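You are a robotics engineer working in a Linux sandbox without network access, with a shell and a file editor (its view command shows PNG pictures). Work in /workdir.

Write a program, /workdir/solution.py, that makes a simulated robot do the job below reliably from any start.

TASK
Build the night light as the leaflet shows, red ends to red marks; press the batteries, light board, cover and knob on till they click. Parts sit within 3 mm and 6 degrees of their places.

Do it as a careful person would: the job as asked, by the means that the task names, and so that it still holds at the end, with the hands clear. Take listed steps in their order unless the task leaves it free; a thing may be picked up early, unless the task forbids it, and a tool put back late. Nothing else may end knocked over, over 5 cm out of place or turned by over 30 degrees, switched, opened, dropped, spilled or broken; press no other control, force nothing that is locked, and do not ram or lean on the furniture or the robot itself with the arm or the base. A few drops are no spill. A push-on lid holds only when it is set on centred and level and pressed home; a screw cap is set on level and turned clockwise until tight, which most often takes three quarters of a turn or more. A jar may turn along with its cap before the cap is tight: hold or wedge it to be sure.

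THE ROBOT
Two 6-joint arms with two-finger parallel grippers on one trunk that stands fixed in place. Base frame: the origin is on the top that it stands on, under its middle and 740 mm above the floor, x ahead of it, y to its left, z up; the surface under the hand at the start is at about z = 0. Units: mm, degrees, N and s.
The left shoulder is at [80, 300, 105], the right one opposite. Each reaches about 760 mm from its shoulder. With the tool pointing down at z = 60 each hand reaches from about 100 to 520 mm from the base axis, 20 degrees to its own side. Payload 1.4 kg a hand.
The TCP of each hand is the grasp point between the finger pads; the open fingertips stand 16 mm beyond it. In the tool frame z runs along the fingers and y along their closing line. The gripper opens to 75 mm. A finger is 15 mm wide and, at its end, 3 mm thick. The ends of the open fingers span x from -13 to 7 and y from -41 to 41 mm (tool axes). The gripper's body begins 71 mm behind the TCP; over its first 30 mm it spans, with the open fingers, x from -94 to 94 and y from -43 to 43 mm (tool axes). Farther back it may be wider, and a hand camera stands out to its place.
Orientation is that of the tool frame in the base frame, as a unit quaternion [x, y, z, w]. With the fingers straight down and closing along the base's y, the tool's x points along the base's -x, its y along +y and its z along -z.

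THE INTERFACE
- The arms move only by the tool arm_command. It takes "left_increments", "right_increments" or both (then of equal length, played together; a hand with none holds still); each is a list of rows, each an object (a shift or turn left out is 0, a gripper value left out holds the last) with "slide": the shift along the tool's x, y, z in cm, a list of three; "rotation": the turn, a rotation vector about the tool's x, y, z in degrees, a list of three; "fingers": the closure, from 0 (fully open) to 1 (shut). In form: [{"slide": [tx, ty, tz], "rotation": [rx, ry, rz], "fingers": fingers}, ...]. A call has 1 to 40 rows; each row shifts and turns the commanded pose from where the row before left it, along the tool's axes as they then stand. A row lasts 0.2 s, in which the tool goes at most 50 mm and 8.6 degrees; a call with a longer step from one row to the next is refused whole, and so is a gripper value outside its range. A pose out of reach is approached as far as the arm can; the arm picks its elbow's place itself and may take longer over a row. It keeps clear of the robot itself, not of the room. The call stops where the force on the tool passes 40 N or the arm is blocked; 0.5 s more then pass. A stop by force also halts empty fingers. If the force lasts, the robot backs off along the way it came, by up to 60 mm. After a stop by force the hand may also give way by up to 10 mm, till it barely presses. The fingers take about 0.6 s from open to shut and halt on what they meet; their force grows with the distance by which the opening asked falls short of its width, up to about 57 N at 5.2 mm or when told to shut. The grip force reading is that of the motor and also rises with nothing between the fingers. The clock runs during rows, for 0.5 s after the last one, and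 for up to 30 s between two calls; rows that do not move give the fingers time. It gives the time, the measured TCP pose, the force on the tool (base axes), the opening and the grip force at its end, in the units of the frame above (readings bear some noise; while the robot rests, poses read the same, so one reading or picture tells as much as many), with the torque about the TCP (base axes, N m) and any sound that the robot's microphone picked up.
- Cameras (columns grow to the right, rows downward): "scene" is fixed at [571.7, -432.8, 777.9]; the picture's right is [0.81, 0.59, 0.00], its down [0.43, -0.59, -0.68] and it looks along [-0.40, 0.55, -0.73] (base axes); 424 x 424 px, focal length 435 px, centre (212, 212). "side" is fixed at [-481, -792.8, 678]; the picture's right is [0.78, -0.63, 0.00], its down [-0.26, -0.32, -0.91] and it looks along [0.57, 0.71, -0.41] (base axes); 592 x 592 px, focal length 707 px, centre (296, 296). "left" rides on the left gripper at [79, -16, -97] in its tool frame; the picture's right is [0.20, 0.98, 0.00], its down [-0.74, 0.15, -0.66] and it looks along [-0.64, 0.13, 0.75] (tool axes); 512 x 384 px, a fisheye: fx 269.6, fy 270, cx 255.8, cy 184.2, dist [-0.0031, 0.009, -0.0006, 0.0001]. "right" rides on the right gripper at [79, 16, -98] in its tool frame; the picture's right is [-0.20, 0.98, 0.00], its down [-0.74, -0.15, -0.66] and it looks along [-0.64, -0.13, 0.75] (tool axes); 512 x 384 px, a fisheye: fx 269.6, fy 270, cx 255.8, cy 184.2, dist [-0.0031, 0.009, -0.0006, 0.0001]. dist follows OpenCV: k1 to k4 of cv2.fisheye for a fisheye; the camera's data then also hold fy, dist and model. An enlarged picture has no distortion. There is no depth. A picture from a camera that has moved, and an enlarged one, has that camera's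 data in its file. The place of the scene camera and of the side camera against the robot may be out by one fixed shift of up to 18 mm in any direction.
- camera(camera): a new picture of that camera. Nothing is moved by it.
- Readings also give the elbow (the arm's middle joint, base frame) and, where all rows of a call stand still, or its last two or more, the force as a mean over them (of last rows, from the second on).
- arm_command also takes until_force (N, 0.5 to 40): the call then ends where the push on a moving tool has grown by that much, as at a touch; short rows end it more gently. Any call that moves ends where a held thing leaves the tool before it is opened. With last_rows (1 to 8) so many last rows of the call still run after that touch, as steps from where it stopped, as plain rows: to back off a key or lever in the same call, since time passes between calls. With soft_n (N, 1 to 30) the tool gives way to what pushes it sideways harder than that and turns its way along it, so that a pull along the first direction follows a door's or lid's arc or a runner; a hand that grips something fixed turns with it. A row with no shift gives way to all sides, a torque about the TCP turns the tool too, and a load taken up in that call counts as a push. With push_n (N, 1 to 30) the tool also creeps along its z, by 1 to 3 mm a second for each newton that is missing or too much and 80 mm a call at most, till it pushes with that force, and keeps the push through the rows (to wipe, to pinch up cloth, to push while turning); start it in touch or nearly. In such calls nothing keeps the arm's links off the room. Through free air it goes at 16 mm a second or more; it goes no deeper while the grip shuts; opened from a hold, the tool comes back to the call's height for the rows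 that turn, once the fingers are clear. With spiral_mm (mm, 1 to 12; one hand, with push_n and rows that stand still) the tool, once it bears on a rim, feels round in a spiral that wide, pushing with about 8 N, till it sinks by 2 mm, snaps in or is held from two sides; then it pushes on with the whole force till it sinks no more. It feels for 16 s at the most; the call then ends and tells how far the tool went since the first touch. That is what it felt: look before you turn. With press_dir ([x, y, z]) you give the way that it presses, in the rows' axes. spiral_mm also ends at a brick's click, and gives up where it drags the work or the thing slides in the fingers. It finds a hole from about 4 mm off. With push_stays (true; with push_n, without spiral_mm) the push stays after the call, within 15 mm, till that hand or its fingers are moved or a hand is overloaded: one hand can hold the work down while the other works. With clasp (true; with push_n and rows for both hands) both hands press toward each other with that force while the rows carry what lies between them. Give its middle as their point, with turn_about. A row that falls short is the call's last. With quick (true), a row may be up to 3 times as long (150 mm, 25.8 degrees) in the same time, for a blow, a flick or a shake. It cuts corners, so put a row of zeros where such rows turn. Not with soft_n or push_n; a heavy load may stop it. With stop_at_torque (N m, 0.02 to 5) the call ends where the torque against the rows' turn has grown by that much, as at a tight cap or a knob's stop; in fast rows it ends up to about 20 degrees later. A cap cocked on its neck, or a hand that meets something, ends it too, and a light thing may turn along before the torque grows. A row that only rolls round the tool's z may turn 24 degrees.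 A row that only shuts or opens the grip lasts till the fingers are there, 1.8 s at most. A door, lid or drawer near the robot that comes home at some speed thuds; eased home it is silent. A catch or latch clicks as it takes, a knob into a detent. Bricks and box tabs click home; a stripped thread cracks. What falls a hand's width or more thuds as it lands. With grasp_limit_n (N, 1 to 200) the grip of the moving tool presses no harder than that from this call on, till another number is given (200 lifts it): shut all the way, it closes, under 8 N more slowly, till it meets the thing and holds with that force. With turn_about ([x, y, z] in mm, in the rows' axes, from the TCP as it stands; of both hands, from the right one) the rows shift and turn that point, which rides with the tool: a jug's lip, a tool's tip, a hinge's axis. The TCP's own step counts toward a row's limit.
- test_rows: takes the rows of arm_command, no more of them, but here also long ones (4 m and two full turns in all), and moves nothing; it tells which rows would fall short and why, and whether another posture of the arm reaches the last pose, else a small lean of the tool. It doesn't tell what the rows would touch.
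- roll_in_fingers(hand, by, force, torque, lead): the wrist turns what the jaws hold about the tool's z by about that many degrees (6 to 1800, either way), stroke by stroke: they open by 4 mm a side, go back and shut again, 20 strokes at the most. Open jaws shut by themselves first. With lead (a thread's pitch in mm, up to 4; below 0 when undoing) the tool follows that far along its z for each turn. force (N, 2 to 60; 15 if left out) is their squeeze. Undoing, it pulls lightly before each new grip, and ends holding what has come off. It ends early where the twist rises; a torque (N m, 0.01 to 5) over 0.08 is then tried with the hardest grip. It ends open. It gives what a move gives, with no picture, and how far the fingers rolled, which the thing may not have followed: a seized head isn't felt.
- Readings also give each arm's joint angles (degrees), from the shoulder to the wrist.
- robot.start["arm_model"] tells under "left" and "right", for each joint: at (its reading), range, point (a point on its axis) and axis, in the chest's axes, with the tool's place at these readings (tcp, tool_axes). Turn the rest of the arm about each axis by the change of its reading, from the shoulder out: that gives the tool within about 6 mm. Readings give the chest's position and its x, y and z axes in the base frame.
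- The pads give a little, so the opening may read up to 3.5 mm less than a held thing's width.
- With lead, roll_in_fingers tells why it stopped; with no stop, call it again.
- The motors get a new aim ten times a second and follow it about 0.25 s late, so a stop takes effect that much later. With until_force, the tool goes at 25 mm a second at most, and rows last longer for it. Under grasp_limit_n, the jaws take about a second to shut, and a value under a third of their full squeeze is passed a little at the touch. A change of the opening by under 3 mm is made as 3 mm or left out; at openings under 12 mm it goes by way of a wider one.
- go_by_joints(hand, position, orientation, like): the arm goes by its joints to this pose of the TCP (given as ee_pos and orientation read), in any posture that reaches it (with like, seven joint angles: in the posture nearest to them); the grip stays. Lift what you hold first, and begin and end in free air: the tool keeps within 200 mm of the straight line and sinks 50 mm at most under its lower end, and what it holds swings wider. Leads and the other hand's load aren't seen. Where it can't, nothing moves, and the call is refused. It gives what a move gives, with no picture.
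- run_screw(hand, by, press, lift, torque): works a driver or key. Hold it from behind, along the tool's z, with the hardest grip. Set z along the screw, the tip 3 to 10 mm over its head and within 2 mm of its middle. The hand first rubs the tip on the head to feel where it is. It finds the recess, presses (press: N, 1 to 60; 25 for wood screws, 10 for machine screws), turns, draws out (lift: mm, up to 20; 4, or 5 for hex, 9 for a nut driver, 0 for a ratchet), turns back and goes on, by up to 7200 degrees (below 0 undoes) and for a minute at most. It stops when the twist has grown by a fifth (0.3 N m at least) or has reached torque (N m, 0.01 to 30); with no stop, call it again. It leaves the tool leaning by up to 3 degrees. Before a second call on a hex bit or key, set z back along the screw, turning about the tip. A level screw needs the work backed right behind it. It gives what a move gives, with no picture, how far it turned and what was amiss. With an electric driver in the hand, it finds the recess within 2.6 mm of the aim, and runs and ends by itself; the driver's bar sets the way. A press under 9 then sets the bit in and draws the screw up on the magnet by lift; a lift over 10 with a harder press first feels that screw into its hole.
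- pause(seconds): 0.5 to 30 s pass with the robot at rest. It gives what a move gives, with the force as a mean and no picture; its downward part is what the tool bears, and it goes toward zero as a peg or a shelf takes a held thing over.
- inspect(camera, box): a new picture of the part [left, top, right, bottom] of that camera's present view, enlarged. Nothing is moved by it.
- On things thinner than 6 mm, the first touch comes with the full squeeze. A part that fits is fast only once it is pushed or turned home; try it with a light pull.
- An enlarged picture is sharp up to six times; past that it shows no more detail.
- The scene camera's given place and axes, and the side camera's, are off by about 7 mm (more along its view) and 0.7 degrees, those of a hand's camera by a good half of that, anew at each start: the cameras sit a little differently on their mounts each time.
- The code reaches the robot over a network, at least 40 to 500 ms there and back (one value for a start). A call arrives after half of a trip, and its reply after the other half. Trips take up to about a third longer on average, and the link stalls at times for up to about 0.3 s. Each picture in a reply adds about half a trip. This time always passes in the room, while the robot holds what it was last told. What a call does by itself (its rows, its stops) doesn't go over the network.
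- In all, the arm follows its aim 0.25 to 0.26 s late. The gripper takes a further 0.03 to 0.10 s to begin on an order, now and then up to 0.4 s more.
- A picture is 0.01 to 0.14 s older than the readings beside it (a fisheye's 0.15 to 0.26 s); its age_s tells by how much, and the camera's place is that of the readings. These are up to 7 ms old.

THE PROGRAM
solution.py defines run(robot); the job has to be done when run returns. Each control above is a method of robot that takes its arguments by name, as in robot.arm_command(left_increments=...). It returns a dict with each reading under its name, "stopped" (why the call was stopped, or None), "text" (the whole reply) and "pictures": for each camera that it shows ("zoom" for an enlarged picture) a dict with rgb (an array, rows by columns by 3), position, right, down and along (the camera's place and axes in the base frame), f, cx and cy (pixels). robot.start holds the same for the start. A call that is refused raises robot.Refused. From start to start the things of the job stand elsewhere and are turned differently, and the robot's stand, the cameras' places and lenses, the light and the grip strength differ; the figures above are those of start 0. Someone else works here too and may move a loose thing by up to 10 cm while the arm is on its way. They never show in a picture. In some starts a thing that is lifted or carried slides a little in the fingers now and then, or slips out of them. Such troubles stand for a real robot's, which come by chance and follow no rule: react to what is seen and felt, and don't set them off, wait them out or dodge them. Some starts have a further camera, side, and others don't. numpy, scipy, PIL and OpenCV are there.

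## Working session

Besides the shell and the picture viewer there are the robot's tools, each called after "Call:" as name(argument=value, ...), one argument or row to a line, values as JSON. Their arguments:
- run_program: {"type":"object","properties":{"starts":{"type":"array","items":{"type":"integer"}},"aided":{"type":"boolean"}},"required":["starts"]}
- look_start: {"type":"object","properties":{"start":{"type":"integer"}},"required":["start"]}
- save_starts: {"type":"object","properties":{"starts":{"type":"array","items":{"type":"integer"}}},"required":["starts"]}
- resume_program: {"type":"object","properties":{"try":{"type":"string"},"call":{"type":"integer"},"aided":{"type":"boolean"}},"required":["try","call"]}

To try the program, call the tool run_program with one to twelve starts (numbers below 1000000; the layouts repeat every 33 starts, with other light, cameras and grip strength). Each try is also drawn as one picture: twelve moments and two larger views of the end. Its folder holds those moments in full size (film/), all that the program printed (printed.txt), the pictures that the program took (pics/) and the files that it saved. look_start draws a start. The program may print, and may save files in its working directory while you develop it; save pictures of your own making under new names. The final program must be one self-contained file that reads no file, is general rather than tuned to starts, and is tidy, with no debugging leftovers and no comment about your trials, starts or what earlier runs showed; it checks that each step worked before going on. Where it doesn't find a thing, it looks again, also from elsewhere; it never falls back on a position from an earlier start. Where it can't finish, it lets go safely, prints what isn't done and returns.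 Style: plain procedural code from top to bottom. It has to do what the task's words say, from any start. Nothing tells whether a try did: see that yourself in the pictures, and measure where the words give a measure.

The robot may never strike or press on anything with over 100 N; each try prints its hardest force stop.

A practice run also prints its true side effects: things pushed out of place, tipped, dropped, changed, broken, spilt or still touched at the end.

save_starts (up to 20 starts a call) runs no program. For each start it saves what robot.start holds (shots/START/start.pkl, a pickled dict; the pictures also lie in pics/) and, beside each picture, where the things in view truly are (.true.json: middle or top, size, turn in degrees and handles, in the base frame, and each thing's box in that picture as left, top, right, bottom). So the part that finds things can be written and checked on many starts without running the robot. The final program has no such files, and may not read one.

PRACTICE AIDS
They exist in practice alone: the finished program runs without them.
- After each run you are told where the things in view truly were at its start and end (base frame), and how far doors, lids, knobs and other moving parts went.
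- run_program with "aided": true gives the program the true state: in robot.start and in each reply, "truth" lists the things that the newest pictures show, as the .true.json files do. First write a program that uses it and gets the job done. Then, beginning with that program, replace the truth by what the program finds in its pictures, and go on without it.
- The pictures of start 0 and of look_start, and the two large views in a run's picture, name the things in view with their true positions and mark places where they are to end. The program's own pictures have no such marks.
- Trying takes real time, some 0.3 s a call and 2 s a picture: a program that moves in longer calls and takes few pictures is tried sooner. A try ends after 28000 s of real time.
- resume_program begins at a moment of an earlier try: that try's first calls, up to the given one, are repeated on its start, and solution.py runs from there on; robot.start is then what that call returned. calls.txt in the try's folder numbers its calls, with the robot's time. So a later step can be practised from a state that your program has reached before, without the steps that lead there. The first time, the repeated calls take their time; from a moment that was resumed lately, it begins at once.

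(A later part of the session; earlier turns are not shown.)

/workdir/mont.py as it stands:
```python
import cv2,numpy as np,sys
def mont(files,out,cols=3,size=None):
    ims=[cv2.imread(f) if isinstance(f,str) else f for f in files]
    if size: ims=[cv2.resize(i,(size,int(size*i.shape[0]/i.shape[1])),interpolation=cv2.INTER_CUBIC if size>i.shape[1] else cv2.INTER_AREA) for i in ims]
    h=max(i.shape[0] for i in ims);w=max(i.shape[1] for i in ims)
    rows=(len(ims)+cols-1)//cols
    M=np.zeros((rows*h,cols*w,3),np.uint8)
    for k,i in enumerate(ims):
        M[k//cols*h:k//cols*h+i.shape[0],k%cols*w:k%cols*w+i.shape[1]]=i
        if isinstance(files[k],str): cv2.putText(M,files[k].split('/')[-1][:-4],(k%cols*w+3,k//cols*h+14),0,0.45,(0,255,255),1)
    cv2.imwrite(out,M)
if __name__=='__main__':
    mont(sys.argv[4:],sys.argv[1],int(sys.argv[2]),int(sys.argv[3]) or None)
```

```bash
cd /workdir && cat lib/70_handling.py lib/90_run.py
```

```text
# ---------------------------------------------------------------- handling the parts

# How far over its seat a part first meets what it goes onto, and how far over it it rests until it is pressed.
RIM = {**{name: 13 for name in BATTERIES}, "board": 4, "cover": 17, "knob": 12, **{name: 13.5 for name in PANELS}}
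REST = {**{name: 5 for name in BATTERIES}, "board": 2, "cover": 1.5, "knob": 2, **{name: 0 for name in PANELS}}
ASIDES = ((0, 0), (0, 0), (0, 1.3), (0, -1.3), (1.5, 0.7), (-1.5, -0.7))


def ways_in(name):
    """The ways by which a part can come down, best first: lists of poses against its place.

    Of a panel's tab one corner goes in first and is drawn to the slot's end, so that the other cannot miss."""
    if name not in PANELS:
        return [shift(z=(RIM[name] + 2.5, REST[name] - 3))]
    x, tilt = np.array([(-5, -5, 7, 6, 0), (6, 6, 6, 2, 0)])
    return [shift(way * x, 0, (21, 11.5, 11.5, 6.5, -3)) @ turn(Y, way * tilt) for way in (1, -1)] + [shift(z=(16.5, 6.5, -3))]


def joints_for(job, hand, tool):
    return true_joints(arm_errors(job, hand), tool, hand)


def go(job, hand, tool, opening=None):
    """Travel to a true pose of the tool."""
    q = joints_for(job, hand, tool)
    if joint_room(q) < 0 or not (park(job, OTHER[hand]) and travel(job, hand, q, opening)):
        raise Setback("the " + hand + " hand found no way")


def look_again(job, hand, name):
    """Look for a thing from elsewhere. If it is not there, it counts as lost."""
    anchor = anchor_of(job, name)[0]
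    if not look_at(job, hand, anchor, 230, camera_pose(job, hand)[:3, 3]):
        lose(job, anchor)
        raise Setback("the " + anchor + " is not where it was")


def approach(job, hand, name, hover, opening=None):
    """Bring the hand to the pose that hover() gives, and look at the thing from there."""
    go(job, hand, hover(), opening)
    if not observe(job, hand, name):
        look_again(job, hand, name)
        go(job, hand, hover(), opening)
    miss = gap(tool_pose(job, hand), hover())
    if length(miss[:3]) > 12 or length(miss[3:]) > 8:
        raise Setback("the " + name + " has moved")
    if length(miss[:3]) > 4:
        glide(job, hand, hover())
        observe(job, hand, name)


def unsure(job, hand, name, tool):
    """Whether a thing's place against the hand is known too roughly to go near it."""
    _, slopes = predict(job, hand, name, job["state"], joints_for(job, hand, tool))
    return np.trace((slopes @ job["doubt"] @ slopes.T)[:3, :3]) > 6 ** 2


def grasp(job, name, pick):
    """Bring the fingers round a part and shut them on it."""
    hand, grip, anchor = pick["hand"], pick["grip"], anchor_of(job, name)[0]
    arm, opening = job["arms"][hand], min(75, grip["width"] + PLAY["take"] + 2)

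    def tool_at(out):
        return shift(*out * pick["out"] + pick["lift"] * UP) @ thing_pose(job, name) @ pick["turn"] @ grip["tool"]

    if unsure(job, hand, anchor, tool_at(0)):
        park(job, OTHER[hand])
        look_again(job, hand, anchor)
    approach(job, hand, anchor, lambda: tool_at(RISE[name]), opening)
    if joint_room(joints_for(job, hand, tool_at(0))) < 0:
        raise Setback("the " + name + " is out of this hand's reach")
    glide(job, hand, tool_at(0), 6)
    settle(job, hand, tool_at(0), 1.2, tries=3)
    if length(gap(tool_pose(job, hand), tool_at(0))[:3]) < 4:
        set_fingers(job, hand, 0)
    SAY(job, 'closed', name, arm["opening"], gap(tool_pose(job, hand), tool_at(0)))
    if not max(grip["width"] - 4, 2) < arm["opening"] < grip["width"] + 2:
        set_fingers(job, hand, opening)
        glide(job, hand, tool_at(RISE[name]), 6)
        lose(job, name)
        raise Setback("the fingers missed the " + name)
    arm.update(holds=name, width=grip["width"], meant=inv(grip["tool"]), fits=grip["fits"], attempts=3 * pick["direct"])
    arm["grip"] = between_pads(inv(tool_pose(job, hand)) @ thing_pose(job, name) @ pick["turn"], arm["meant"])


def take(job, name):
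    """Grasp a part where it lies and lift it."""
    pick = best_pick(job, name, thing_pose(job, name), rate_place(job, name))
    SAY(job, '=====', name, pick["hand"], 'score %.0f' % pick["score"], pick["direct"], 'out', pick["grip"]["out"], 'pitch %.0f' % np.degrees(np.arccos(-pick["grip"]["tool"][:3, 2] @ pick["grip"]["out"])))
    KEEP(job, 'pick ' + name)
    if pick["score"] < UNFIT / 2:
        raise Trouble("no hand can take the " + name)
    grasp(job, name, pick)
    forget(job, name)
    glide(job, pick["hand"], shift(z=RISE[name]) @ tool_pose(job, pick["hand"]), 6)
    observe_held(job, pick["hand"])


def release(job, hand, way=UP):
    """Take the load off the part, open the fingers and draw them away."""
    arm = job["arms"][hand]
    glide(job, hand, tool_pose(job, hand), 2, free=False)
    away = shift(*np.outer(way, np.arange(0, RISE[arm["holds"]] + 11, 5.0))) @ tool_pose(job, hand)
    arm["holds"] = None
    set_fingers(job, hand, min(75, max(13, arm["width"] + 8)))
    glide(job, hand, away[max(np.flatnonzero(joint_room(joints_for(job, hand, away)) > 0), default=-3)], 8)


def lay_down(job, hand):
    """Lay the held part on the table, where it can be taken in a better way."""
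    arm = job["arms"][hand]
    name, (T, like) = arm["holds"], choose_halt(job, hand)
    if T is None:
        raise Setback("there is no spot to lay down the " + name)
    SAY(job, 'halt', name, T[:3, 3])
    go(job, hand, shift(z=RISE[name]) @ T @ like @ inv(arm["grip"]))
    observe_held(job, hand)
    glide(job, hand, shift(z=6) @ T @ like @ inv(arm["grip"]), 6)
    glide(job, hand, shift(z=-3) @ T @ like @ inv(arm["grip"]), 2, free=False)
    release(job, hand)
    expect(job, name, T, lying_doubt(name, 3, 4))
    observe(job, hand, name)


def hand_over(job, giver):
    """Pass the held panel to the other hand."""
    arm, taker = job["arms"][giver], OTHER[giver]
    name, (joints, pick) = arm["holds"], choose_meeting(job, giver)
    if joints is None or not (park(job, taker) and travel(job, giver, joints)):
        raise Setback("the hands found no place to meet")
    SAY(job, '===== handover', name, taker, 'score %.0f' % pick["score"], pick["direct"], 'out', pick["grip"]["out"])
    observe_held(job, giver)
    expect(job, name, held_pose(job, giver), spread(5, 2))
    try:
        grasp(job, name, pick)
        release(job, giver, -tool_pose(job, giver)[:3, 2])
    finally:
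        keeper = giver if arm["holds"] else taker
        expect(job, name, held_pose(job, keeper), spread(5, 2))
        park(job, OTHER[keeper])
        forget(job, name)
    observe_held(job, taker)


def press(job, hand):
    """Press the held part down harder and harder, till it clicks."""
    arm = job["arms"][hand]
    start, clicks = arm["aim"], job["clicks"]
    for force in range(6, 37, 5):
        aim = start + yielding(job, hand, np.array([0, 0, -force]), arm["grip"][:3, 3])
        if send(job, hand, np.vstack([np.linspace(arm["aim"], aim, 5)[1:]] + [aim] * 3)) or job["clicks"] > clicks:
            break
    SAY(job, '  pressed', force, job["clicks"] > clicks)
    send(job, hand, np.linspace(arm["aim"], start, 6)[1:])


def look_past_cover(job, hand, hover):
    """The cover hides the base below it, so look at the base from either side first."""
    room, balls = surroundings(job, hand, parked=True), arm_balls(job, hand)
    sides = joints_for(job, hand, shift(z=10) @ hover @ shift(y=(105, -105)))
    sides = sides[(joint_room(sides) > 2) & (clearance(job, hand, sides, balls, room) > 8)]
    park(job, OTHER[hand])
    if not any([travel(job, hand, q) and observe(job, hand, "base") for q in sides]):
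        look_again(job, hand, "base")


def lower(job, hand, seat, way):
    """Lower the held part along a way to its seat, a pose, and press it home. Tells whether it sits there."""
    arm, clicks = job["arms"][hand], job["clicks"]
    name = arm["holds"]

    def height():
        return (inv(seat) @ held_pose(job, hand))[2, 3]

    for step in way:
        glide(job, hand, seat @ step @ inv(arm["grip"]), 2, free=False)
        SAY(job, 'down', name, gap(seat, held_pose(job, hand)), arm["force"])
        if height() > step[2, 3] + 3.5:
            break
    if name in PANELS and height() < 7:
        return True
    if name not in PANELS and height() < REST[name] + 3 and job["clicks"] <= clicks:
        press(job, hand)
    if job["clicks"] <= clicks:
        low = tool_pose(job, hand)
        glide(job, hand, shift(z=max(RIM[name] + 4 - height(), 4)) @ low, 3, free=False)
        if job["clicks"] > clicks:
            glide(job, hand, low, 2, free=False)
    return job["clicks"] > clicks


def insert(job, hand, holder, place):
    """Bring the held part to a place on the holder. Tells whether it sits there; then the hand has let go of it."""
    arm = job["arms"][hand]
    name, (score, like) = arm["holds"], rate_held(job, hand, thing_pose(job, holder) @ place, "fit")
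    if score < UNFIT / 2:
        return False

    def tool_at(offset):
        return thing_pose(job, holder) @ place @ offset @ like @ inv(arm["grip"])

    def merit(way):
        q = joints_for(job, hand, tool_at(way))
        free = clearance(job, hand, q, hand_balls(hand, arm["opening"])[30:], surroundings(job, hand))
        return min(joint_room(q).min(), free.min(), 8) + 2 * (len(way) > 3) * (joint_room(q).min() > 0)

    hover = shift(z=RISE[name])
    if unsure(job, hand, holder, tool_at(hover)):
        park(job, OTHER[hand])
        look_again(job, hand, holder)
    if name == "cover":
        look_past_cover(job, hand, tool_at(hover))
        go(job, hand, tool_at(hover))
    else:
        approach(job, hand, holder, lambda: tool_at(hover))
    for aside in ASIDES:
        observe_held(job, hand)
        way = shift(*aside) @ max(ways_in(name), key=merit)
        if joint_room(joints_for(job, hand, tool_at(way))).min() < -1:
            break
        glide(job, hand, tool_at(way[0]), 5)
        if name != "cover":
            observe(job, hand, holder)
        settle(job, hand, tool_at(way[0]), 0.6, arm["grip"][:3, 3])
        SAY(job, 'try', name, holder, aside, len(way))
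        if lower(job, hand, thing_pose(job, holder) @ place, way[1:] @ like):
            release(job, hand)
            job["fitted"][name] = holder, place @ like if name in PANELS else place
            loosen(job, holder, 0.5, 0.4)
            return True
        loosen(job, holder, 0.7, 0.5)
    glide(job, hand, shift(z=RISE[name] - RIM[name]) @ tool_pose(job, hand), 5)
    return False


def regrip(job, hand):
    """Get out of a grip that does not serve: by way of the table, the rack or the other hand."""
    arm = job["arms"][hand]
    name, arm["attempts"] = arm["holds"], 0
    if name not in PANELS:
        lay_down(job, hand)
        return
    if arm["fits"] and "rack" in job["anchors"]:
        pick = best_pick(job, name, thing_pose(job, "rack") @ RACKED[name][1], rate_place(job, name))
        if pick["direct"] and insert(job, hand, *RACKED[name]):
            return
    hand_over(job, hand)


def let_go(job, hand):
    """Put down what the hand holds: on a free spot or in the rack, else gently on whatever is right below."""
    arm = job["arms"][hand]
    name = arm["holds"]
    try:
        if name not in PANELS and PLACES[name][0] in thing_poses(job):
            lay_down(job, hand)
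        elif name in PANELS and arm["fits"] and "rack" in job["anchors"]:
            insert(job, hand, *RACKED[name])
    except Setback as setback:
        print("While putting down:", setback)
    if arm["holds"]:
        lowest = apply(held_pose(job, hand), MODELS[name]["points"])[:, 2].min()
        glide(job, hand, shift(z=-lowest) @ tool_pose(job, hand), 4, free=False, until_force=8)
        release(job, hand)


def join_lamp(job):
    """With the cover on, the lamp is known by the cover."""
    T, down = thing_pose(job, "cover"), inv(PLACES["cover"][1])
    inside_parts = {name: ("cover", down @ place) for name, (holder, place) in job["fitted"].items() if holder == "base"}
    del job["anchors"]["base"]
    job["fitted"].update(inside_parts, base=("cover", down))
    expect(job, "cover", T, spread((4, 4, 0.5), (0.3, 0.3, 2)))


def find_lost(job):
    """Search again for whatever has gone missing and is still needed."""
    held = [arm["holds"] for arm in job["arms"].values()]
    holders = [holder for holder, _ in (*job["fitted"].values(), *job["goals"].values())]
    needless = ["rest"] if "rack" in holders else ["rest", "rack"]
    for name in MODELS:
        if name not in (*job["anchors"], *job["fitted"], *held, *needless) and not search(job, [name], job["last seen"].get(name)):
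            raise Trouble("the " + name + " was not found")


def confirm(job, hand, name):
    """See that a part is at its place, if need be from elsewhere."""
    if not (observe(job, hand, name) or any(look_at(job, hand, name, 230, camera_pose(job, hand)[:3, 3]) for _ in range(3))):
        lose(job, name)
        raise Setback("the " + name + " is not seen at its place")


def fit_part(job, name):
    """Bring a part to its place, with a change of grip where one does not serve for both ends."""
    for _ in range(24):
        try:
            find_lost(job)
            if at_place(job, name):
                return
            hand = next((hand for hand, arm in job["arms"].items() if arm["holds"]), None)
            if hand is None:
                take(job, name)
                continue
            job["arms"][hand]["attempts"] -= 1
            if job["arms"][hand]["attempts"] >= 0 and insert(job, hand, *job["goals"][name]):
                if name == "cover":
                    join_lamp(job)
                confirm(job, hand, name)
            else:
                regrip(job, hand)
        except (Setback, job["robot"].Refused) as setback:
            print("Trying again:", setback)
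            SAY(job, 'SETBACK', setback)
    raise Trouble("the " + name + " could not be fitted")


def panel_amiss(job):
    """Look over the finished lamp. Gives a panel that no longer sits right, or None."""
    hand = nearer_hand(thing_pose(job, "cover"))
    park(job, OTHER[hand])
    look_at(job, hand, "cover", 280)
    for name in PANELS:
        try:
            confirm(job, hand, name)
        except Setback as setback:
            print("Trying again:", setback)
            return name
    return None


def make_room(job, name):
    """Put the panels behind this one back into the rack, so that the fingers can get at it."""
    for other in list(PANELS)[:list(PANELS).index(name):-1]:
        job["goals"][other] = RACKED[other]
        fit_part(job, other)
        job["goals"][other] = PLACES[other]


# ---------------------------------------------------------------- the job

def begin(robot):
    """All that the program knows and keeps up to date."""
    job = {"robot": robot, "random": np.random.default_rng(0), "clicks": 0, "last seen": {}, "anchors": {},
           "fitted": dict(RACKED), "goals": dict(PLACES),
           "state": np.zeros(44 + 6 * len(MODELS)), "doubt": np.diag(np.r_[ARM_SPREAD, ARM_SPREAD, np.zeros(6 * len(MODELS))] ** 2),
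           "arms": {hand: {"holds": None, "looked from": np.zeros(6)} for hand in SIDE}}
    take_readings(job, robot.start)
    for hand, arm in job["arms"].items():
        lens = prepare(robot.start["pictures"].get(hand) or robot.camera(camera=hand)["pictures"][hand])
        arm.update(aim=arm["q"], droop=np.zeros(6), lens=lens, tone=lens["tone"], mount=inv(arm["read"]) @ lens["camera"])
    job["known ground"] = np.array([T[:2, 3] for hand, arm in job["arms"].items()
                                    for T in (FOOT[hand], FOOT[hand] @ shift(-70, -30 * SIDE[hand]), arm["read"])])
    return job


def raise_hand(job, hand):
    """Up and back, where nothing on the table can be met."""
    arm = job["arms"][hand]
    q = arm["q"]
    outward = turn(Z, q[0]) @ turn(Y, -15) @ turn(Z, -q[0])
    lifted = shift(z=70) @ pose(outward[:3, :3] @ arm["read"][:3, :3], arm["read"][:3, 3])
    if glide(job, hand, lifted, 20.0) or not swing(job, hand, [np.r_[q[0], PARKED[hand][1:5], q[5]]]):
        raise Trouble("the " + hand + " arm is blocked")


def run(robot):
    job = begin(robot)
    try:
        for hand in SIDE:
            raise_hand(job, hand)
            if not find_mount(job, hand) and park(job, hand):
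                find_mount(job, hand)
        survey(job)
        KEEP(job, 'surveyed')
        for name in PLACES:
            fit_part(job, name)
        for _ in range(2):
            amiss = panel_amiss(job)
            if amiss is None:
                break
            make_room(job, amiss)
            for name in PANELS:
                fit_part(job, name)
    except (Trouble, robot.Refused) as trouble:
        print("Stopped:", trouble)
    for hand, arm in job["arms"].items():
        try:
            if arm["holds"]:
                let_go(job, hand)
            park(job, hand)
        except (Setback, robot.Refused) as setback:
            print("While clearing up:", setback)
    left = [name for name in PLACES if anchor_of(job, name)[0] != anchor_of(job, "base")[0]]
    print("Not fitted: " + ", ".join(left) if left else "The night light is built.")
```

```bash
cd /workdir && cat tries.py said.py calls.py truth.py lib.py devlib/wrap.py build.sh; ls devlib; python tries.py '018*'
```

```text
import glob,re,sys
for run in sorted(glob.glob('runs/'+sys.argv[1])):
    out=[];cur=None
    for l in open(run+'/said.txt'):
        m=re.search(r'===== (first battery|second battery|\w+) (left|right) score (\S+) (\w+) .* pitch (\d+)',l)
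        if m: out.append('%s:%s%s%s'%(m[1][:3],m[2][0],m[5],'' if m[4]=='True' else '~'))
        m=re.search(r'\] try .* (\w+) \(',l)
        if m: out[-1]+= 'R' if m[1]=='rack' else '|'
        if 'handover' in l: out.append('H')
        if 'SETBACK' in l: out.append('!')
        if 'DROPPED' in l: out.append('D')
    print(run[5:],' '.join(out))
import re,sys,glob,numpy as np
def traces(run):
    for l in open(run+'/said.txt'):
        m=re.match(r'\[(\d+) (\d+)s\]\s+#(\d+) (.*) share (\S+) n (\d+) odd (\S+) moved \[(.*)\]',l)
        if m: yield dict(call=int(m[1]),t=int(m[2]),n=int(m[3]),tag=m[4],share=float(m[5]),count=int(m[6]),odd=float(m[7]),mv=np.array(m[8].split(),float),line=l.rstrip())
if __name__=='__main__':
    for run in sorted(glob.glob('runs/'+sys.argv[1])):
        for t in traces(run):
            if t['tag'].startswith('held') and t['share']>0.6 and np.linalg.norm(t['mv'][:3])>2.5: print(run[5:],t['line'])
import pickle,sys,numpy as np
np.set_printoptions(precision=1, suppress=True, linewidth=200)
d=pickle.load(open('runs/%s/log.pkl'%sys.argv[1],'rb'))
h=sys.argv[2]
for i in range(int(sys.argv[3]),int(sys.argv[4])+1):
    n,kw,r,t=d['log'][i]
    if h+'_ee_pos' in r and n=='arm_command':
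        print(i,'%.1f'%r['time_s'],np.array(r[h+'_ee_pos']),'F',np.array(r.get(h+'_mean force',r[h+'_force'])),'op',r[h+'_opening'],r[h+'_gripper_force'],r.get('heard'),r['stopped'])
    else: print(i,n)
import pickle,sys,numpy as np
d=pickle.load(open('runs/%s/log.pkl'%sys.argv[1],'rb'))
last=None
for i,(n,kw,r,t) in enumerate(d['log']):
    tr=r.get('truth')
    if not tr: continue
    things = tr['things'] if isinstance(tr,dict) else tr
    for th in things:
        if sys.argv[2] in th['name']:
            s=(tuple(np.round(th['centre'],1)),th.get('yaw'),th.get('foot_top_z'),th.get('tilt'))
            if s!=last: print(i,n,s)
            last=s
import json, glob, pickle, os, sys, time
for _f in sorted(glob.glob('/workdir/lib/*.py')): exec(compile(open(_f).read(), _f, 'exec'))
from mont import mont
np.set_printoptions(precision=2, suppress=True, linewidth=220)
TRUE = {'lamp base': 'base', 'slotted cover': 'cover', 'panel rack': 'rack', 'light board': 'board', 'battery': 'first battery', 'battery2': 'second battery', 'dimmer knob': 'knob', 'battery rest': 'rest', 'leaflet': 'leaflet', **{p + ' panel': p for p in PANELS}}
def true_pose(t):
    return shift(*t['centre'][:2], t['foot_top_z'][0] + (7.1 if t['name'] == 'battery' else 0)) @ turn(Z, t['yaw'])
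def layout(s):
    th = {}
    for f in sorted(glob.glob(f'/workdir/shots/{s % 33}/pics/*.true.json')):
        for t in json.load(open(f))['things']:
            k = t['name']
            if k == 'battery' and 'battery' in th and np.hypot(*(np.array(th['battery']['centre']) - t['centre'])[:2]) > 10: k = 'battery2'
            th[k] = t
    return {TRUE[k]: true_pose(t) for k, t in th.items()}
def SAY(job, *a, only=True): print(*a) if only else None
def TRACE(*a): pass
def KEEP(*a): pass
def load_job(run, tag):
    L = pickle.load(open(f'/workdir/runs/{run}/log.pkl', 'rb'))
    key = [k for k in L['jobs'] if tag == k[0] or tag == k[1]][0]
    return {'goals': dict(PLACES), **pickle.loads(L['jobs'][key])}, L
_LOGS = {}
def load_trace(run, n):
    """the trace n of a run with its picture"""
    if run not in _LOGS: _LOGS[run] = pickle.load(open(f'/workdir/runs/{run}/log.pkl', 'rb'))
    L = _LOGS[run]
    t = [t for t in L['traces'] if t['n'] == n][0]
    k = sum(e[0] == 'inspect' for e in L['log'][:t['call'] + 1])
    f = sorted(glob.glob(f'/workdir/runs/{run}/pics/*_zoom.png'))[k - 1]
    hand = L['log'][t['call']][1]['camera']
    p = dict(L['log'][t['call']][2]['pictures']['zoom'], rgb=cv2.imread(f)[..., ::-1])
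    pic = prepare(p, t['tone'])
    pic['hand'] = model_of(hand_solids(t['opening'][hand])), inv(t['mount'][hand])
    others = [pic['hand'] if k == 'hand' else (MODELS[k], P) for k, P in t['others']]
    return t, pic, others, hand
def overlay(pic, model, poses, others):
    im = cv2.cvtColor(np.ascontiguousarray(pic['rgb']), cv2.COLOR_RGB2BGR)
    for T, c in poses:
        s = outline_samples(pic, model, T, others, 6.0)
        for u, v in project(pic, apply(T, s['P'])): cv2.circle(im, (int(round(u * 8)), int(round(v * 8))), 6, c, -1, cv2.LINE_AA, 3)
    return im


# ---------------------------------------------------------------- development wrapper
import pickle, time, traceback, sys
np.set_printoptions(precision=1, suppress=True, linewidth=200)
TRUE = {'lamp base': 'base', 'slotted cover': 'cover', 'panel rack': 'rack', 'light board': 'board', 'battery': 'first battery', 'dimmer knob': 'knob', 'battery rest': 'rest', 'leaflet': 'leaflet', **{p + ' panel': p for p in PANELS}}
SAID = open('said.txt', 'w')
DEV = {'n': 0, 'traces': []}
def true_pose(t):
    return shift(*t['centre'][:2], t['foot_top_z'][0] + (7.1 if t['name'] == 'battery' else 0)) @ turn(Z, t['yaw'])
class Logged:
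    def __init__(self, robot):
        self.r = robot; self.log = []; self.start = robot.start; self.Refused = robot.Refused; self.calls = 0; self.last = robot.start
        self.log.append(('start', {}, self.strip(robot.start), 0))
    def strip(self, r):
        d = {k: v for k, v in r.items() if k != 'pictures'}
        d['pictures'] = {k: {a: b for a, b in p.items() if a != 'rgb'} for k, p in r.get('pictures', {}).items()}
        return d
    def __getattr__(self, name):
        f = getattr(self.r, name)
        def call(**kw):
            t = time.time()
            r = f(**kw)
            self.calls += 1; self.last = r
            self.log.append((name, kw, self.strip(r), time.time() - t))
            return r
        return call
def SAY(job, *a, only=True):
    if not only: return
    r = job['robot']
    t = [e[2]['time_s'] for e in r.log[-8:] if 'time_s' in e[2]]
    print('[%d %.0fs]' % (r.calls, t[-1] if t else -1), *a, file=SAID, flush=True)
def overlay(pic, model, poses, others):
    im = cv2.cvtColor(np.ascontiguousarray(pic['rgb']), cv2.COLOR_RGB2BGR)
    for T, c in poses:
        try:
            s = outline_samples(pic, model, T, others, 6.0)
            for u, v in project(pic, apply(T, s['P'])): cv2.circle(im, (int(round(u * 8)), int(round(v * 8))), 6, c, -1, cv2.LINE_AA, 3)
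        except Exception: pass
    return im
def TRACE(job, tag, model, pic, T, fit, others, label):
    DEV['n'] += 1
    SAY(job, '  #%d %s %s share %.2f n %d odd %.0f moved' % (DEV['n'], tag, label, fit['share'], fit['count'], fit.get('oddness', -1)), gap(T, fit['pose']))
    im = overlay(pic, model, [(T, (255, 0, 255)), (fit['pose'], (0, 255, 0))], others)
    cv2.putText(im, '%d %s %s %.2f' % (DEV['n'], tag, label, fit['share']), (4, 16), 0, 0.55, (0, 255, 255), 2)
    cv2.imwrite('t%03d.jpg' % DEV['n'], im, [cv2.IMWRITE_JPEG_QUALITY, 80])
    DEV['traces'].append({'n': DEV['n'], 'call': job['robot'].calls, 'tag': tag, 'name': label, 'T': T, 'fit': fit, 'q': {h: a['q'] for h, a in job['arms'].items()},
                          'mount': {h: a['mount'] for h, a in job['arms'].items()}, 'tone': pic['tone'],
                          'others': [(next((k for k, m in MODELS.items() if m is o), 'hand'), P) for o, P in others],
                          'opening': {h: a['opening'] for h, a in job['arms'].items()}})
def KEEP(job, tag):
    DEV.setdefault('jobs', {})[(job['robot'].calls, tag)] = pickle.dumps({k: ({h: {a: ({x: y for x, y in b.items() if isinstance(x, str) and x not in ('rgb', 'feature', 'balanced')} if a == 'lens' else b) for a, b in arm.items()} for h, arm in v.items()} if k == 'arms' else v) for k, v in job.items() if k not in ('robot', 'fixed')})
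real_run = run
def run(robot):
    r = Logged(robot); t = time.process_time()
    try:
        real_run(r)
    except Exception:
        traceback.print_exc(file=sys.stdout)
    finally:
        print('calls', r.calls, 'cpu %.0f' % (time.process_time() - t))
        pickle.dump({'log': r.log, **DEV}, open('log.pkl', 'wb'))
#!/bin/bash
# build.sh dev [extra.py]  |  build.sh final
cd /workdir
if [ "$1" = final ]; then cat lib/*.py | grep -v -E '^\s*(TRACE|SAY|KEEP)\(' | cat -s > /tmp/s.py; python3 - <<'PY'
import re
s=''.join(open(f).read() for f in sorted(__import__('glob').glob('/workdir/lib/*.py')))
s=re.sub(r'^[ ]*(TRACE|SAY|KEEP)\(.*\n','',s,flags=re.M)
open('/workdir/solution.py','w').write(s.rstrip()+'\n')
PY
else cat lib/*.py $2 devlib/wrap.py > solution.py; fi
python3 -m py_compile solution.py && wc -l solution.py
common.py
exp1.py
exp2.py
exp3.py
exp4.py
exp5.py
wrap.py
018_start47 fir:r0| sec:r10| boa:r0| cov:r0| kno:l15 ! kno:l5 !| wav:r0| hil:r0| mou:r0| sun:r15|
018_start49 fir:l15| sec:l10~ sec:l0| boa:r10| cov:l0| kno:l0| wav:r0|| hil:r0|| mou:l35| sun:l55 ! sun:l50|
018_start50 fir:l0~ fir:r0| sec:l0~ sec:r5| boa:r0| cov:r0| kno:l30| wav:r0| hil:r0||||||RR hil:r10| ! hil:r20| mou:r0| sun:r10|
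018_start51 fir:l20| sec:l20 ! sec:l20| boa:l25~ boa:l5 !
018_start52 fir:l10| sec:l15| boa:r5| cov:l5| kno:l0| wav:r0| hil:r5| mou:r10| sun:l40|
018_start53 fir:r0| sec:l25 !| boa:l15| cov:r0| kno:r10| wav:r0| hil:r0| mou:r0| sun:r0|
018_start54 fir:r5| sec:l5| boa:r0| cov:l0| kno:l0| wav:r0| hil:r0| mou:r0| sun:r0|| ! sun:l25 ! sun:l25|
018_start55 fir:r0| sec:r15| boa:r35| cov:r5| kno:l25 ! kno:r0 ! kno:l25 ! kno:r35 ! kno:l20 ! kno:l20 ! kno:r15 ! kno:l20 kno:r0 ! kno:r0| wav:r0| hil:r5| mou:r20| sun:r15|
018_start56 fir:r0 ! fir:r0| sec:l0| boa:r0| cov:r0| kno:r0| wav:r0| hil:r0| mou:r20| sun:r15|
018_start57 fir:l0| sec:l5| boa:l15 ! boa:l45~ boa:l0| cov:l0| kno:l0| wav:l0| hil:l0|| mou:r35R mou:r40||||||R mou:r40||||||R mou:r40||||||R mou:r40||||||R mou:r40||||||R mou:r40||| sun:r45 ! sun:r40||||||RR sun:r40 ! sun:l0|
018_start58 fir:l0~ fir:r5| sec:l0 ! sec:r15| boa:l0| cov:l15| kno:l0| wav:r5| hil:r10|| mou:r20| sun:r15||
018_start62 fir:r20| sec:l15| boa:r10| cov:r0| kno:l0| wav:r0| hil:r5| mou:r10| sun:r25R sun:r25|
```

```bash
cd /workdir && grep -n -A70 '===== hill' runs/018_start50/said.txt | cut -c1-190 | head -130
```

```text
140:[262 541s] ===== hill right score 125 True out [0. 0. 1.] pitch 0
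141-[264 547s]   #67 observe rack share 0.77 n 252 odd 0 moved [ 0.4 -0.  -0.2  0.1 -0.   0. ]
142-[267 553s] closed hill 2.9 [-0.4 -0.  -0.9  0.1 -0.1 -0.1]
143-[269 555s]   #68 held hill share 0.66 n 78 odd -1 moved [ 2.8  0.8 -4.8 -0.1 -2.  -0.4]
144-[271 564s]   #69 observe cover share 1.00 n 161 odd 1 moved [-1.   0.3  0.3  0.1  0.1  0.1]
145-[272 564s]   #70 held hill share 0.76 n 91 odd -1 moved [-2.3  0.5  1.6 -0.2  2.4 -0. ]
146-[274 567s]   #71 observe cover share 1.00 n 165 odd 3 moved [ 1.  -0.1  0.3  0.   0.  -0.2]
147-[277 571s] try hill cover (0, 0) 5
148-[278 573s] down hill [-5.5  0.4 11.8  0.1  6.1  0.1] [-0.   0.5  0.4]
149-[279 576s] down hill [-2.8 -0.4 13.8  0.1  7.6  0.5] [-2.1  2.7 -1.4]
150-[280 577s] down hill [-3.8  0.3  9.  -0.   4.1  0.3] [2.2 1.2 0.9]
151-[281 579s] down hill [-5.4  0.2  9.9  1.1  1.7  0.1] [ 0.6 -2.2  5.9]
152-[283 581s]   #72 held hill share 0.62 n 58 odd -1 moved [-0.9  0.9  4.4  0.1  2.9 -0.2]
153-[283 581s]   #73 held hill share 0.50 n 53 odd -1 moved [ 11.9   0.3   6.2   0.6 -10.6  -0.3]
154-[285 583s]   #74 observe cover share 1.00 n 160 odd 1 moved [ 0.7  0.1 -0.  -0.   0.1 -0.3]
155-[290 590s]     unsettled [-0.9  0.1 -0.6 -0.1 -0.  -0. ]
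156-[290 590s] try hill cover (0, 0) 5
157-[291 593s] down hill [-5.7 -0.1 14.4 -0.   6.1  0.1] [1.4 0.3 3.1]
158-[292 595s] down hill [-3.8 -0.3 15.   0.1  7.9  0.5] [-0.2  3.1  0.4]
159-[293 597s] down hill [-5.8 -0.2 14.2  0.4  5.   0.4] [-0.3 -0.6  2.9]
160-[295 598s]   #75 held hill share 0.59 n 60 odd -1 moved [-4.2  1.1  3.6  0.1  3.5 -0.4]
161-[295 598s]   #76 held hill share 0.39 n 44 odd -1 moved [ 17.3   1.   15.2   0.6 -18.   -0.2]
162-[297 601s]   #77 observe cover share 1.00 n 160 odd 1 moved [ 0.8 -0.3 -0.1  0.  -0.2  0.2]
163-[302 608s]     unsettled [-2.9  0.6  0.3 -0.2 -0.5 -0.1]
164-[302 608s] try hill cover (0, 1.3) 5
165-[303 610s] down hill [-7.3  0.6 18.9 -0.1  6.9 -0.2] [2.6 1.4 5.5]
166-[305 611s]   #78 held hill share 0.51 n 61 odd -1 moved [-1.5 -0.9 -1.3  0.1 -3.1 -2.8]
167-[305 611s]   #79 held hill share 0.43 n 51 odd -1 moved [ 14.2  -0.1   6.5   0.6 -17.1  -1.3]
168-[307 614s]   #80 observe cover share 1.00 n 157 odd 19 moved [ 4.3  0.3 -0.3  0.1 -0.3 -0.7]
169-[312 621s]     unsettled [-3.6 -0.9  1.1  0.1 -0.8 -0. ]
170-[312 621s] try hill cover (0, -1.3) 5
171-[313 623s] down hill [-8.3 -0.2 16.1  0.3  6.8 -0. ] [1.4 2.9 2.4]
172-[315 624s]   #81 held hill share 0.46 n 56 odd -1 moved [ 3.4 -1.  -0.6  0.1 -3.8 -2.6]
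173-[315 624s]   #82 held hill share 0.51 n 58 odd -1 moved [ 19.    0.5   2.6   0.8 -14.5  -0.2]
174-[317 627s]   MOVED? cover 67.715767405733
175-[317 627s]   #83 observe cover share 1.00 n 156 odd 0 moved [ 8.1 -0.1 -0.3  0.  -0.2 -0.8]
176-[322 634s]     unsettled [-0.8  0.  -0.4 -0.2 -0.2 -0.4]
177-[322 634s] try hill cover (1.5, 0.7) 5
178-[323 636s] down hill [-4.2  0.5 16.6 -0.1  6.3 -0.1] [2.6 0.9 5.3]
179-[325 637s]   #84 held hill share 0.43 n 49 odd -1 moved [ 2.6 -0.9  0.8  0.1 -2.6 -2.6]
180-[325 637s]   #85 held hill share 0.43 n 56 odd -1 moved [ 24.6   0.5  11.9   0.9 -20.2  -0.5]
181-[327 640s]   MOVED? cover 47.440974551801034
182-[327 640s]   #86 observe cover share 1.00 n 158 odd 0 moved [ 6.8 -0.1 -0.1 -0.  -0.2 -0.5]
183-[332 646s]     unsettled [-1.3 -0.8  0.7  0.2 -0.2  0. ]
184-[332 646s] try hill cover (-1.5, -0.7) 5
185-[333 649s] down hill [-7.7  0.2 16.4  0.7  6.4 -0.1] [2.7 0.8 3.6]
186-[337 660s]   #87 observe rack share 0.86 n 207 odd 2 moved [-0.5  1.2 -0.2  0.  -0.2  0.1]
187-[339 662s]   MOVED? rack 54.51560734582738
188-[339 662s]   #88 observe rack share 0.93 n 225 odd 1 moved [-1.   4.3  0.2  0.2 -0.   0.2]
189-[340 662s]   #89 held hill share 0.73 n 77 odd -1 moved [ 7.6  0.1 -9.  -0.6 -3.8 -0.5]
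190-[342 664s]   MOVED? rack 204.49436243651712
191-[342 664s]   #90 observe rack share 0.93 n 226 odd 21 moved [-3.   9.8  0.6 -1.4  0.5 -0.3]
192-[347 671s]     unsettled [ 0.6 -1.1  0.1  0.2 -0.   0. ]
193-[347 671s] try hill rack (0, 0) 5
194-[348 673s] down hill [-6.  -0.  12.9  0.   6.   0. ] [ 0.3 -0.4  0.4]
195-[349 676s] down hill [ 4.6 -0.6 12.  -0.2  6.2 -0.1] [-0.7  1.3 -0.4]
196-[350 678s] down hill [4.4 0.4 6.7 0.2 2.2 0.2] [ 1.2 -1.8  0.8]
197-[351 680s] down hill [ 0.2  0.6  7.5  0.9 -0.2  0.4] [-0.4 -3.1  9.7]
198-[353 682s]   #91 held hill share 0.67 n 80 odd -1 moved [ 1.8  1.  -2.1  0.4 -1.1 -0.4]
199-[355 684s]   #92 observe rack share 0.81 n 216 odd 12 moved [-0.3  0.3  0.5 -1.   0.2 -0. ]
200-[360 690s]     unsettled [-0.2 -0.6  0.4  0.2  0.   0. ]
201-[360 690s] try hill rack (0, 0) 5
202-[361 693s] down hill [-6.3 -0.1 12.3 -0.   6.3 -0.1] [ 0.3 -0.4  0.2]
203-[362 695s] down hill [ 4.9 -0.7 12.  -0.1  6.4 -0.1] [-1.   1.6 -0.7]
204-[363 697s] down hill [ 3.7  0.   7.  -0.4  2.6  0.1] [ 1.8 -2.3  0.5]
205-[364 699s] down hill [-1.2  0.4  4.1  0.3  0.4  0. ] [ 0.5 -2.4  5.2]
206:[367 704s] ===== hill right score 126 True out [0. 0. 1.] pitch 10
207-[369 707s]   MOVED? rack 31.01482459848918
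208-[369 707s]   #93 observe rack share 0.61 n 199 odd 30 moved [ 0.7 -1.5  3.5 -1.1 -0.7  0. ]
209-[371 711s] closed hill 2.9 [-0.5  0.2  0.7 -0.  -0.5 -0. ]
210-[373 713s]   #94 held hill share 0.80 n 101 odd -1 moved [ 1.3 -0.1 -2.4 -0.  -0.   0.1]
211-[376 725s]   #95 observe cover share 1.00 n 155 odd 8 moved [ 3.7  1.1 -0.3  0.1 -0.1 -0.5]
212-[378 726s]   #96 observe cover share 0.99 n 159 odd 1 moved [ 0.2  0.4  0.1  0.1  0.2 -0.2]
213-[379 726s]   #97 held hill share 0.74 n 78 odd -1 moved [ 3.7 -2.1 -5.4 -1.1 -0.3  0.6]
214-[381 729s]   #98 observe cover share 0.99 n 156 odd 1 moved [ 0.4  0.2  0.   0.1  0.1 -0.1]
215-[383 732s] try hill cover (0, 0) 5
216-[384 734s] down hill [  -5.2   -2.1   11.5   -9.4   -0.6 -179.6] [1.1 0.3 0.6]
217-[385 737s] down hill [   7.2   -0.2   10.9   -9.3    0.  -179.7] [1.  0.3 0.1]
218-[386 739s] down hill [   5.7   -2.1    8.5   -3.3   -0.  -179.8] [-0.3 -0.3  0.8]
219-[387 742s] down hill [  5.2  -1.6   6.8  -1.   -0.9 179.6] [-0.6 -0.5  4.9]
220-[391 746s]   #99 UNSEEN hill share 0.61 n 67 odd 34 moved [ 5.5 -0.9 -0.4  0.2  2.4  1.4]
221-[393 750s]   #100 UNSEEN hill share 1.00 n 84 odd 298 moved [-8.6  0.9  9.2  0.8 10.8  0.3]
222-[395 757s]   #101 UNSEEN hill share 0.92 n 80 odd 241 moved [-6.4  2.1 11.   0.3 10.6  0.5]
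223-[397 765s]   #102 UNSEEN hill share 1.00 n 71 odd 263 moved [-9.2  2.2  9.2  1.4 10.3  0.6]
224-[397 765s] SETBACK the hill is not seen at its place
225-[399 769s]   panel hill [(0.26, array([ 391., -225.,   39.]), array([1. , 0.1, 0. ])), (0.27, array([ 384., -229.,   34.]), array([-1. , -0. ,  0.2])), (0.27, array([ 390., -225.,   35.]
226-[402 774s]   panel hill [(0.11, array([ 453., -140.,    2.]), array([0.8, 0.5, 0.4])), (0.11, array([ 451., -144.,    6.]), array([0.8, 0.4, 0.5])), (0.11, array([ 451., -142.,    4.]), 
227-[403 774s]   #103 found 0.47 True hill share 1.00 n 65 odd 5 moved [ 32.3 -77.9  84.9 -24.8 -12.5 -16.6]
228-[405 782s]   #104 observe hill share 0.78 n 81 odd 9 moved [-3.7  3.6 -0.6  0.4  0.9  1.6]
229:[405 782s] ===== hill right score 120 True out [0. 0. 1.] pitch 20
230-[407 787s]   #105 observe hill share 0.83 n 60 odd 1 moved [-0.7  0.7 -0.4  0.1  0.4  0.4]
231-[410 792s] closed hill 2.9 [-0.4 -0.2 -1.2 -0.4 -0.   0.1]
232-[412 794s]   #106 held hill share 1.00 n 29 odd -1 moved [ 0.1 -0.2 -1.4  0.  -0.2  0. ]
233-[414 798s]   #107 observe cover share 1.00 n 97 odd 0 moved [-0.1  0.2  0.6 -0.   0.  -0. ]
234-[415 798s]   #108 held hill share 0.67 n 20 odd -1 moved [ 4.   0.1  2.   0.2 -0.9  0.3]
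235-[417 800s]   #109 observe cover share 1.00 n 131 odd 2 moved [ 1.6 -0.4  0.4 -0.1  0.  -0.1]
236-[418 802s] try hill cover (0, 0) 5
237-[419 804s] down hill [-4.9 -0.7 11.7 -0.1  5.9  0.2] [1.1 0.2 0.6]
238-[420 807s] down hill [ 4.7 -0.6 11.1 -0.2  6.1  0.3] [-0.8  1.4 -0.6]
239-[421 809s] down hill [ 3.2 -0.4  6.7 -0.3  2.9  0. ] [ 0.9 -0.1 -0.4]
240-[422 811s] down hill [ 2.4  0.2  0.7  0.1 -0.4 -0.1] [ 2.6 -1.6  4.4]
241-[426 816s]   #110 observe hill share 0.88 n 84 odd 0 moved [-0.4  0.   0.1  0.1 -0.  -0. ]
242-[426 816s] ===== mountain right score 94 True out [0. 0. 1.] pitch 0
243-[428 826s]   MOVED? rack 32.82609680860243
244-[428 826s]   #111 observe rack share 0.73 n 214 odd 24 moved [-2.   1.4 -2.4 -1.5 -0.6  0.5]
245-[430 830s] closed mountain 3.2 [ 0.  -0.5 -0.7 -0.   0.1 -0.2]
246-[432 832s]   #112 held mountain share 0.95 n 115 odd -1 moved [-0.5  0.3  0.6  0.1  0.1 -0.1]
247-[435 845s]   #113 observe cover share 1.00 n 151 odd 1 moved [ 0.8  0.4  0.5  0.1  0.  -0. ]
248-[436 845s]   #114 held mountain share 0.98 n 119 odd -1 moved [ 0.2 -0.   0.1 -0.  -0.2  0. ]
249-[438 848s]   #115 observe cover share 0.99 n 158 odd 0 moved [-0.2  0.2  0.2  0.   0.1 -0.1]
250-[443 855s]     unsettled [-0.8 -0.1 -0.   0.1 -0.3 -0.1]
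251-[443 855s] try mountain cover (0, 0) 5
252-[444 857s] down mountain [-5.  -0.1 11.5  2.3  6.1 -0.1] [1.8 0.2 0.7]
253-[445 860s] down mountain [ 1.4 -0.7 13.1  2.3  7.1  0.1] [-1.1  2.  -1.2]
254-[446 861s] down mountain [ 0.3 -0.4  8.   2.5  3.1  0.2] [1.8 0.1 0.2]
255-[447 864s] down mountain [-0.5 -0.2 -0.   2.5  0.6  0.1] [ 0.7 -0.9  3. ]
256-[451 868s]   #116 observe mountain share 0.69 n 46 odd 30 moved [-6.2 -2.1 -2.6 -3.6  0.5  0.1]
257-[451 868s] ===== sun right score 89 True out [0. 0. 1.] pitch 10
258-[453 879s]   #117 observe rack share 0.89 n 140 odd 5 moved [ 0.6 -0.9 -1.1  0.5 -0.2 -0.4]
259-[457 885s]     unsettled [-0.3  1.3  0.4 -0.4 -0.1  0.3]
260-[458 887s] closed sun 3.2 [-0.  -0.2  0.3 -0.   0.  -0.1]
261-[460 888s]   #118 held sun share 0.99 n 141 odd -1 moved [-1.   0.5  0.4  0.3  0.2 -0.1]
262-[462 896s]   #119 observe cover share 0.98 n 80 odd 1 moved [ 0.7  0.7 -0.3  0.1 -0.1 -0.1]
263-[463 896s]   #120 held sun share 0.58 n 83 odd -1 moved [ 0.6  0.2 -0.1  0.2 -0.3 -0.1]
264-[463 896s]   #121 held sun share 0.58 n 83 odd -1 moved [-0.1  0.2 -0.1  0.2  0.2 -0.1]
265-[465 898s]   #122 observe cover share 0.99 n 75 odd 0 moved [-0.3  0.4  0.   0.1  0.   0.1]
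266-[470 906s]     unsettled [ 0.1  0.2  1.4  0.1 -0.1  0.2]
267-[470 906s] try sun cover (0, 0) 5
268-[471 908s] down sun [  -4.5    0.1   11.    -9.3   -0.1 -179.6] [2.5 0.7 1.7]
269-[472 910s] down sun [   1.3    0.9   10.5  -10.6    0.1 -179.3] [0.9 2.1 0.3]
```

```bash
cd /workdir && rm -f v/*.png; python mont.py v/a.png 4 400 runs/018_start50/t0{66,67,68,69,70,71,72,73,74,75,76,77}.jpg
```

```text
(no output)
```

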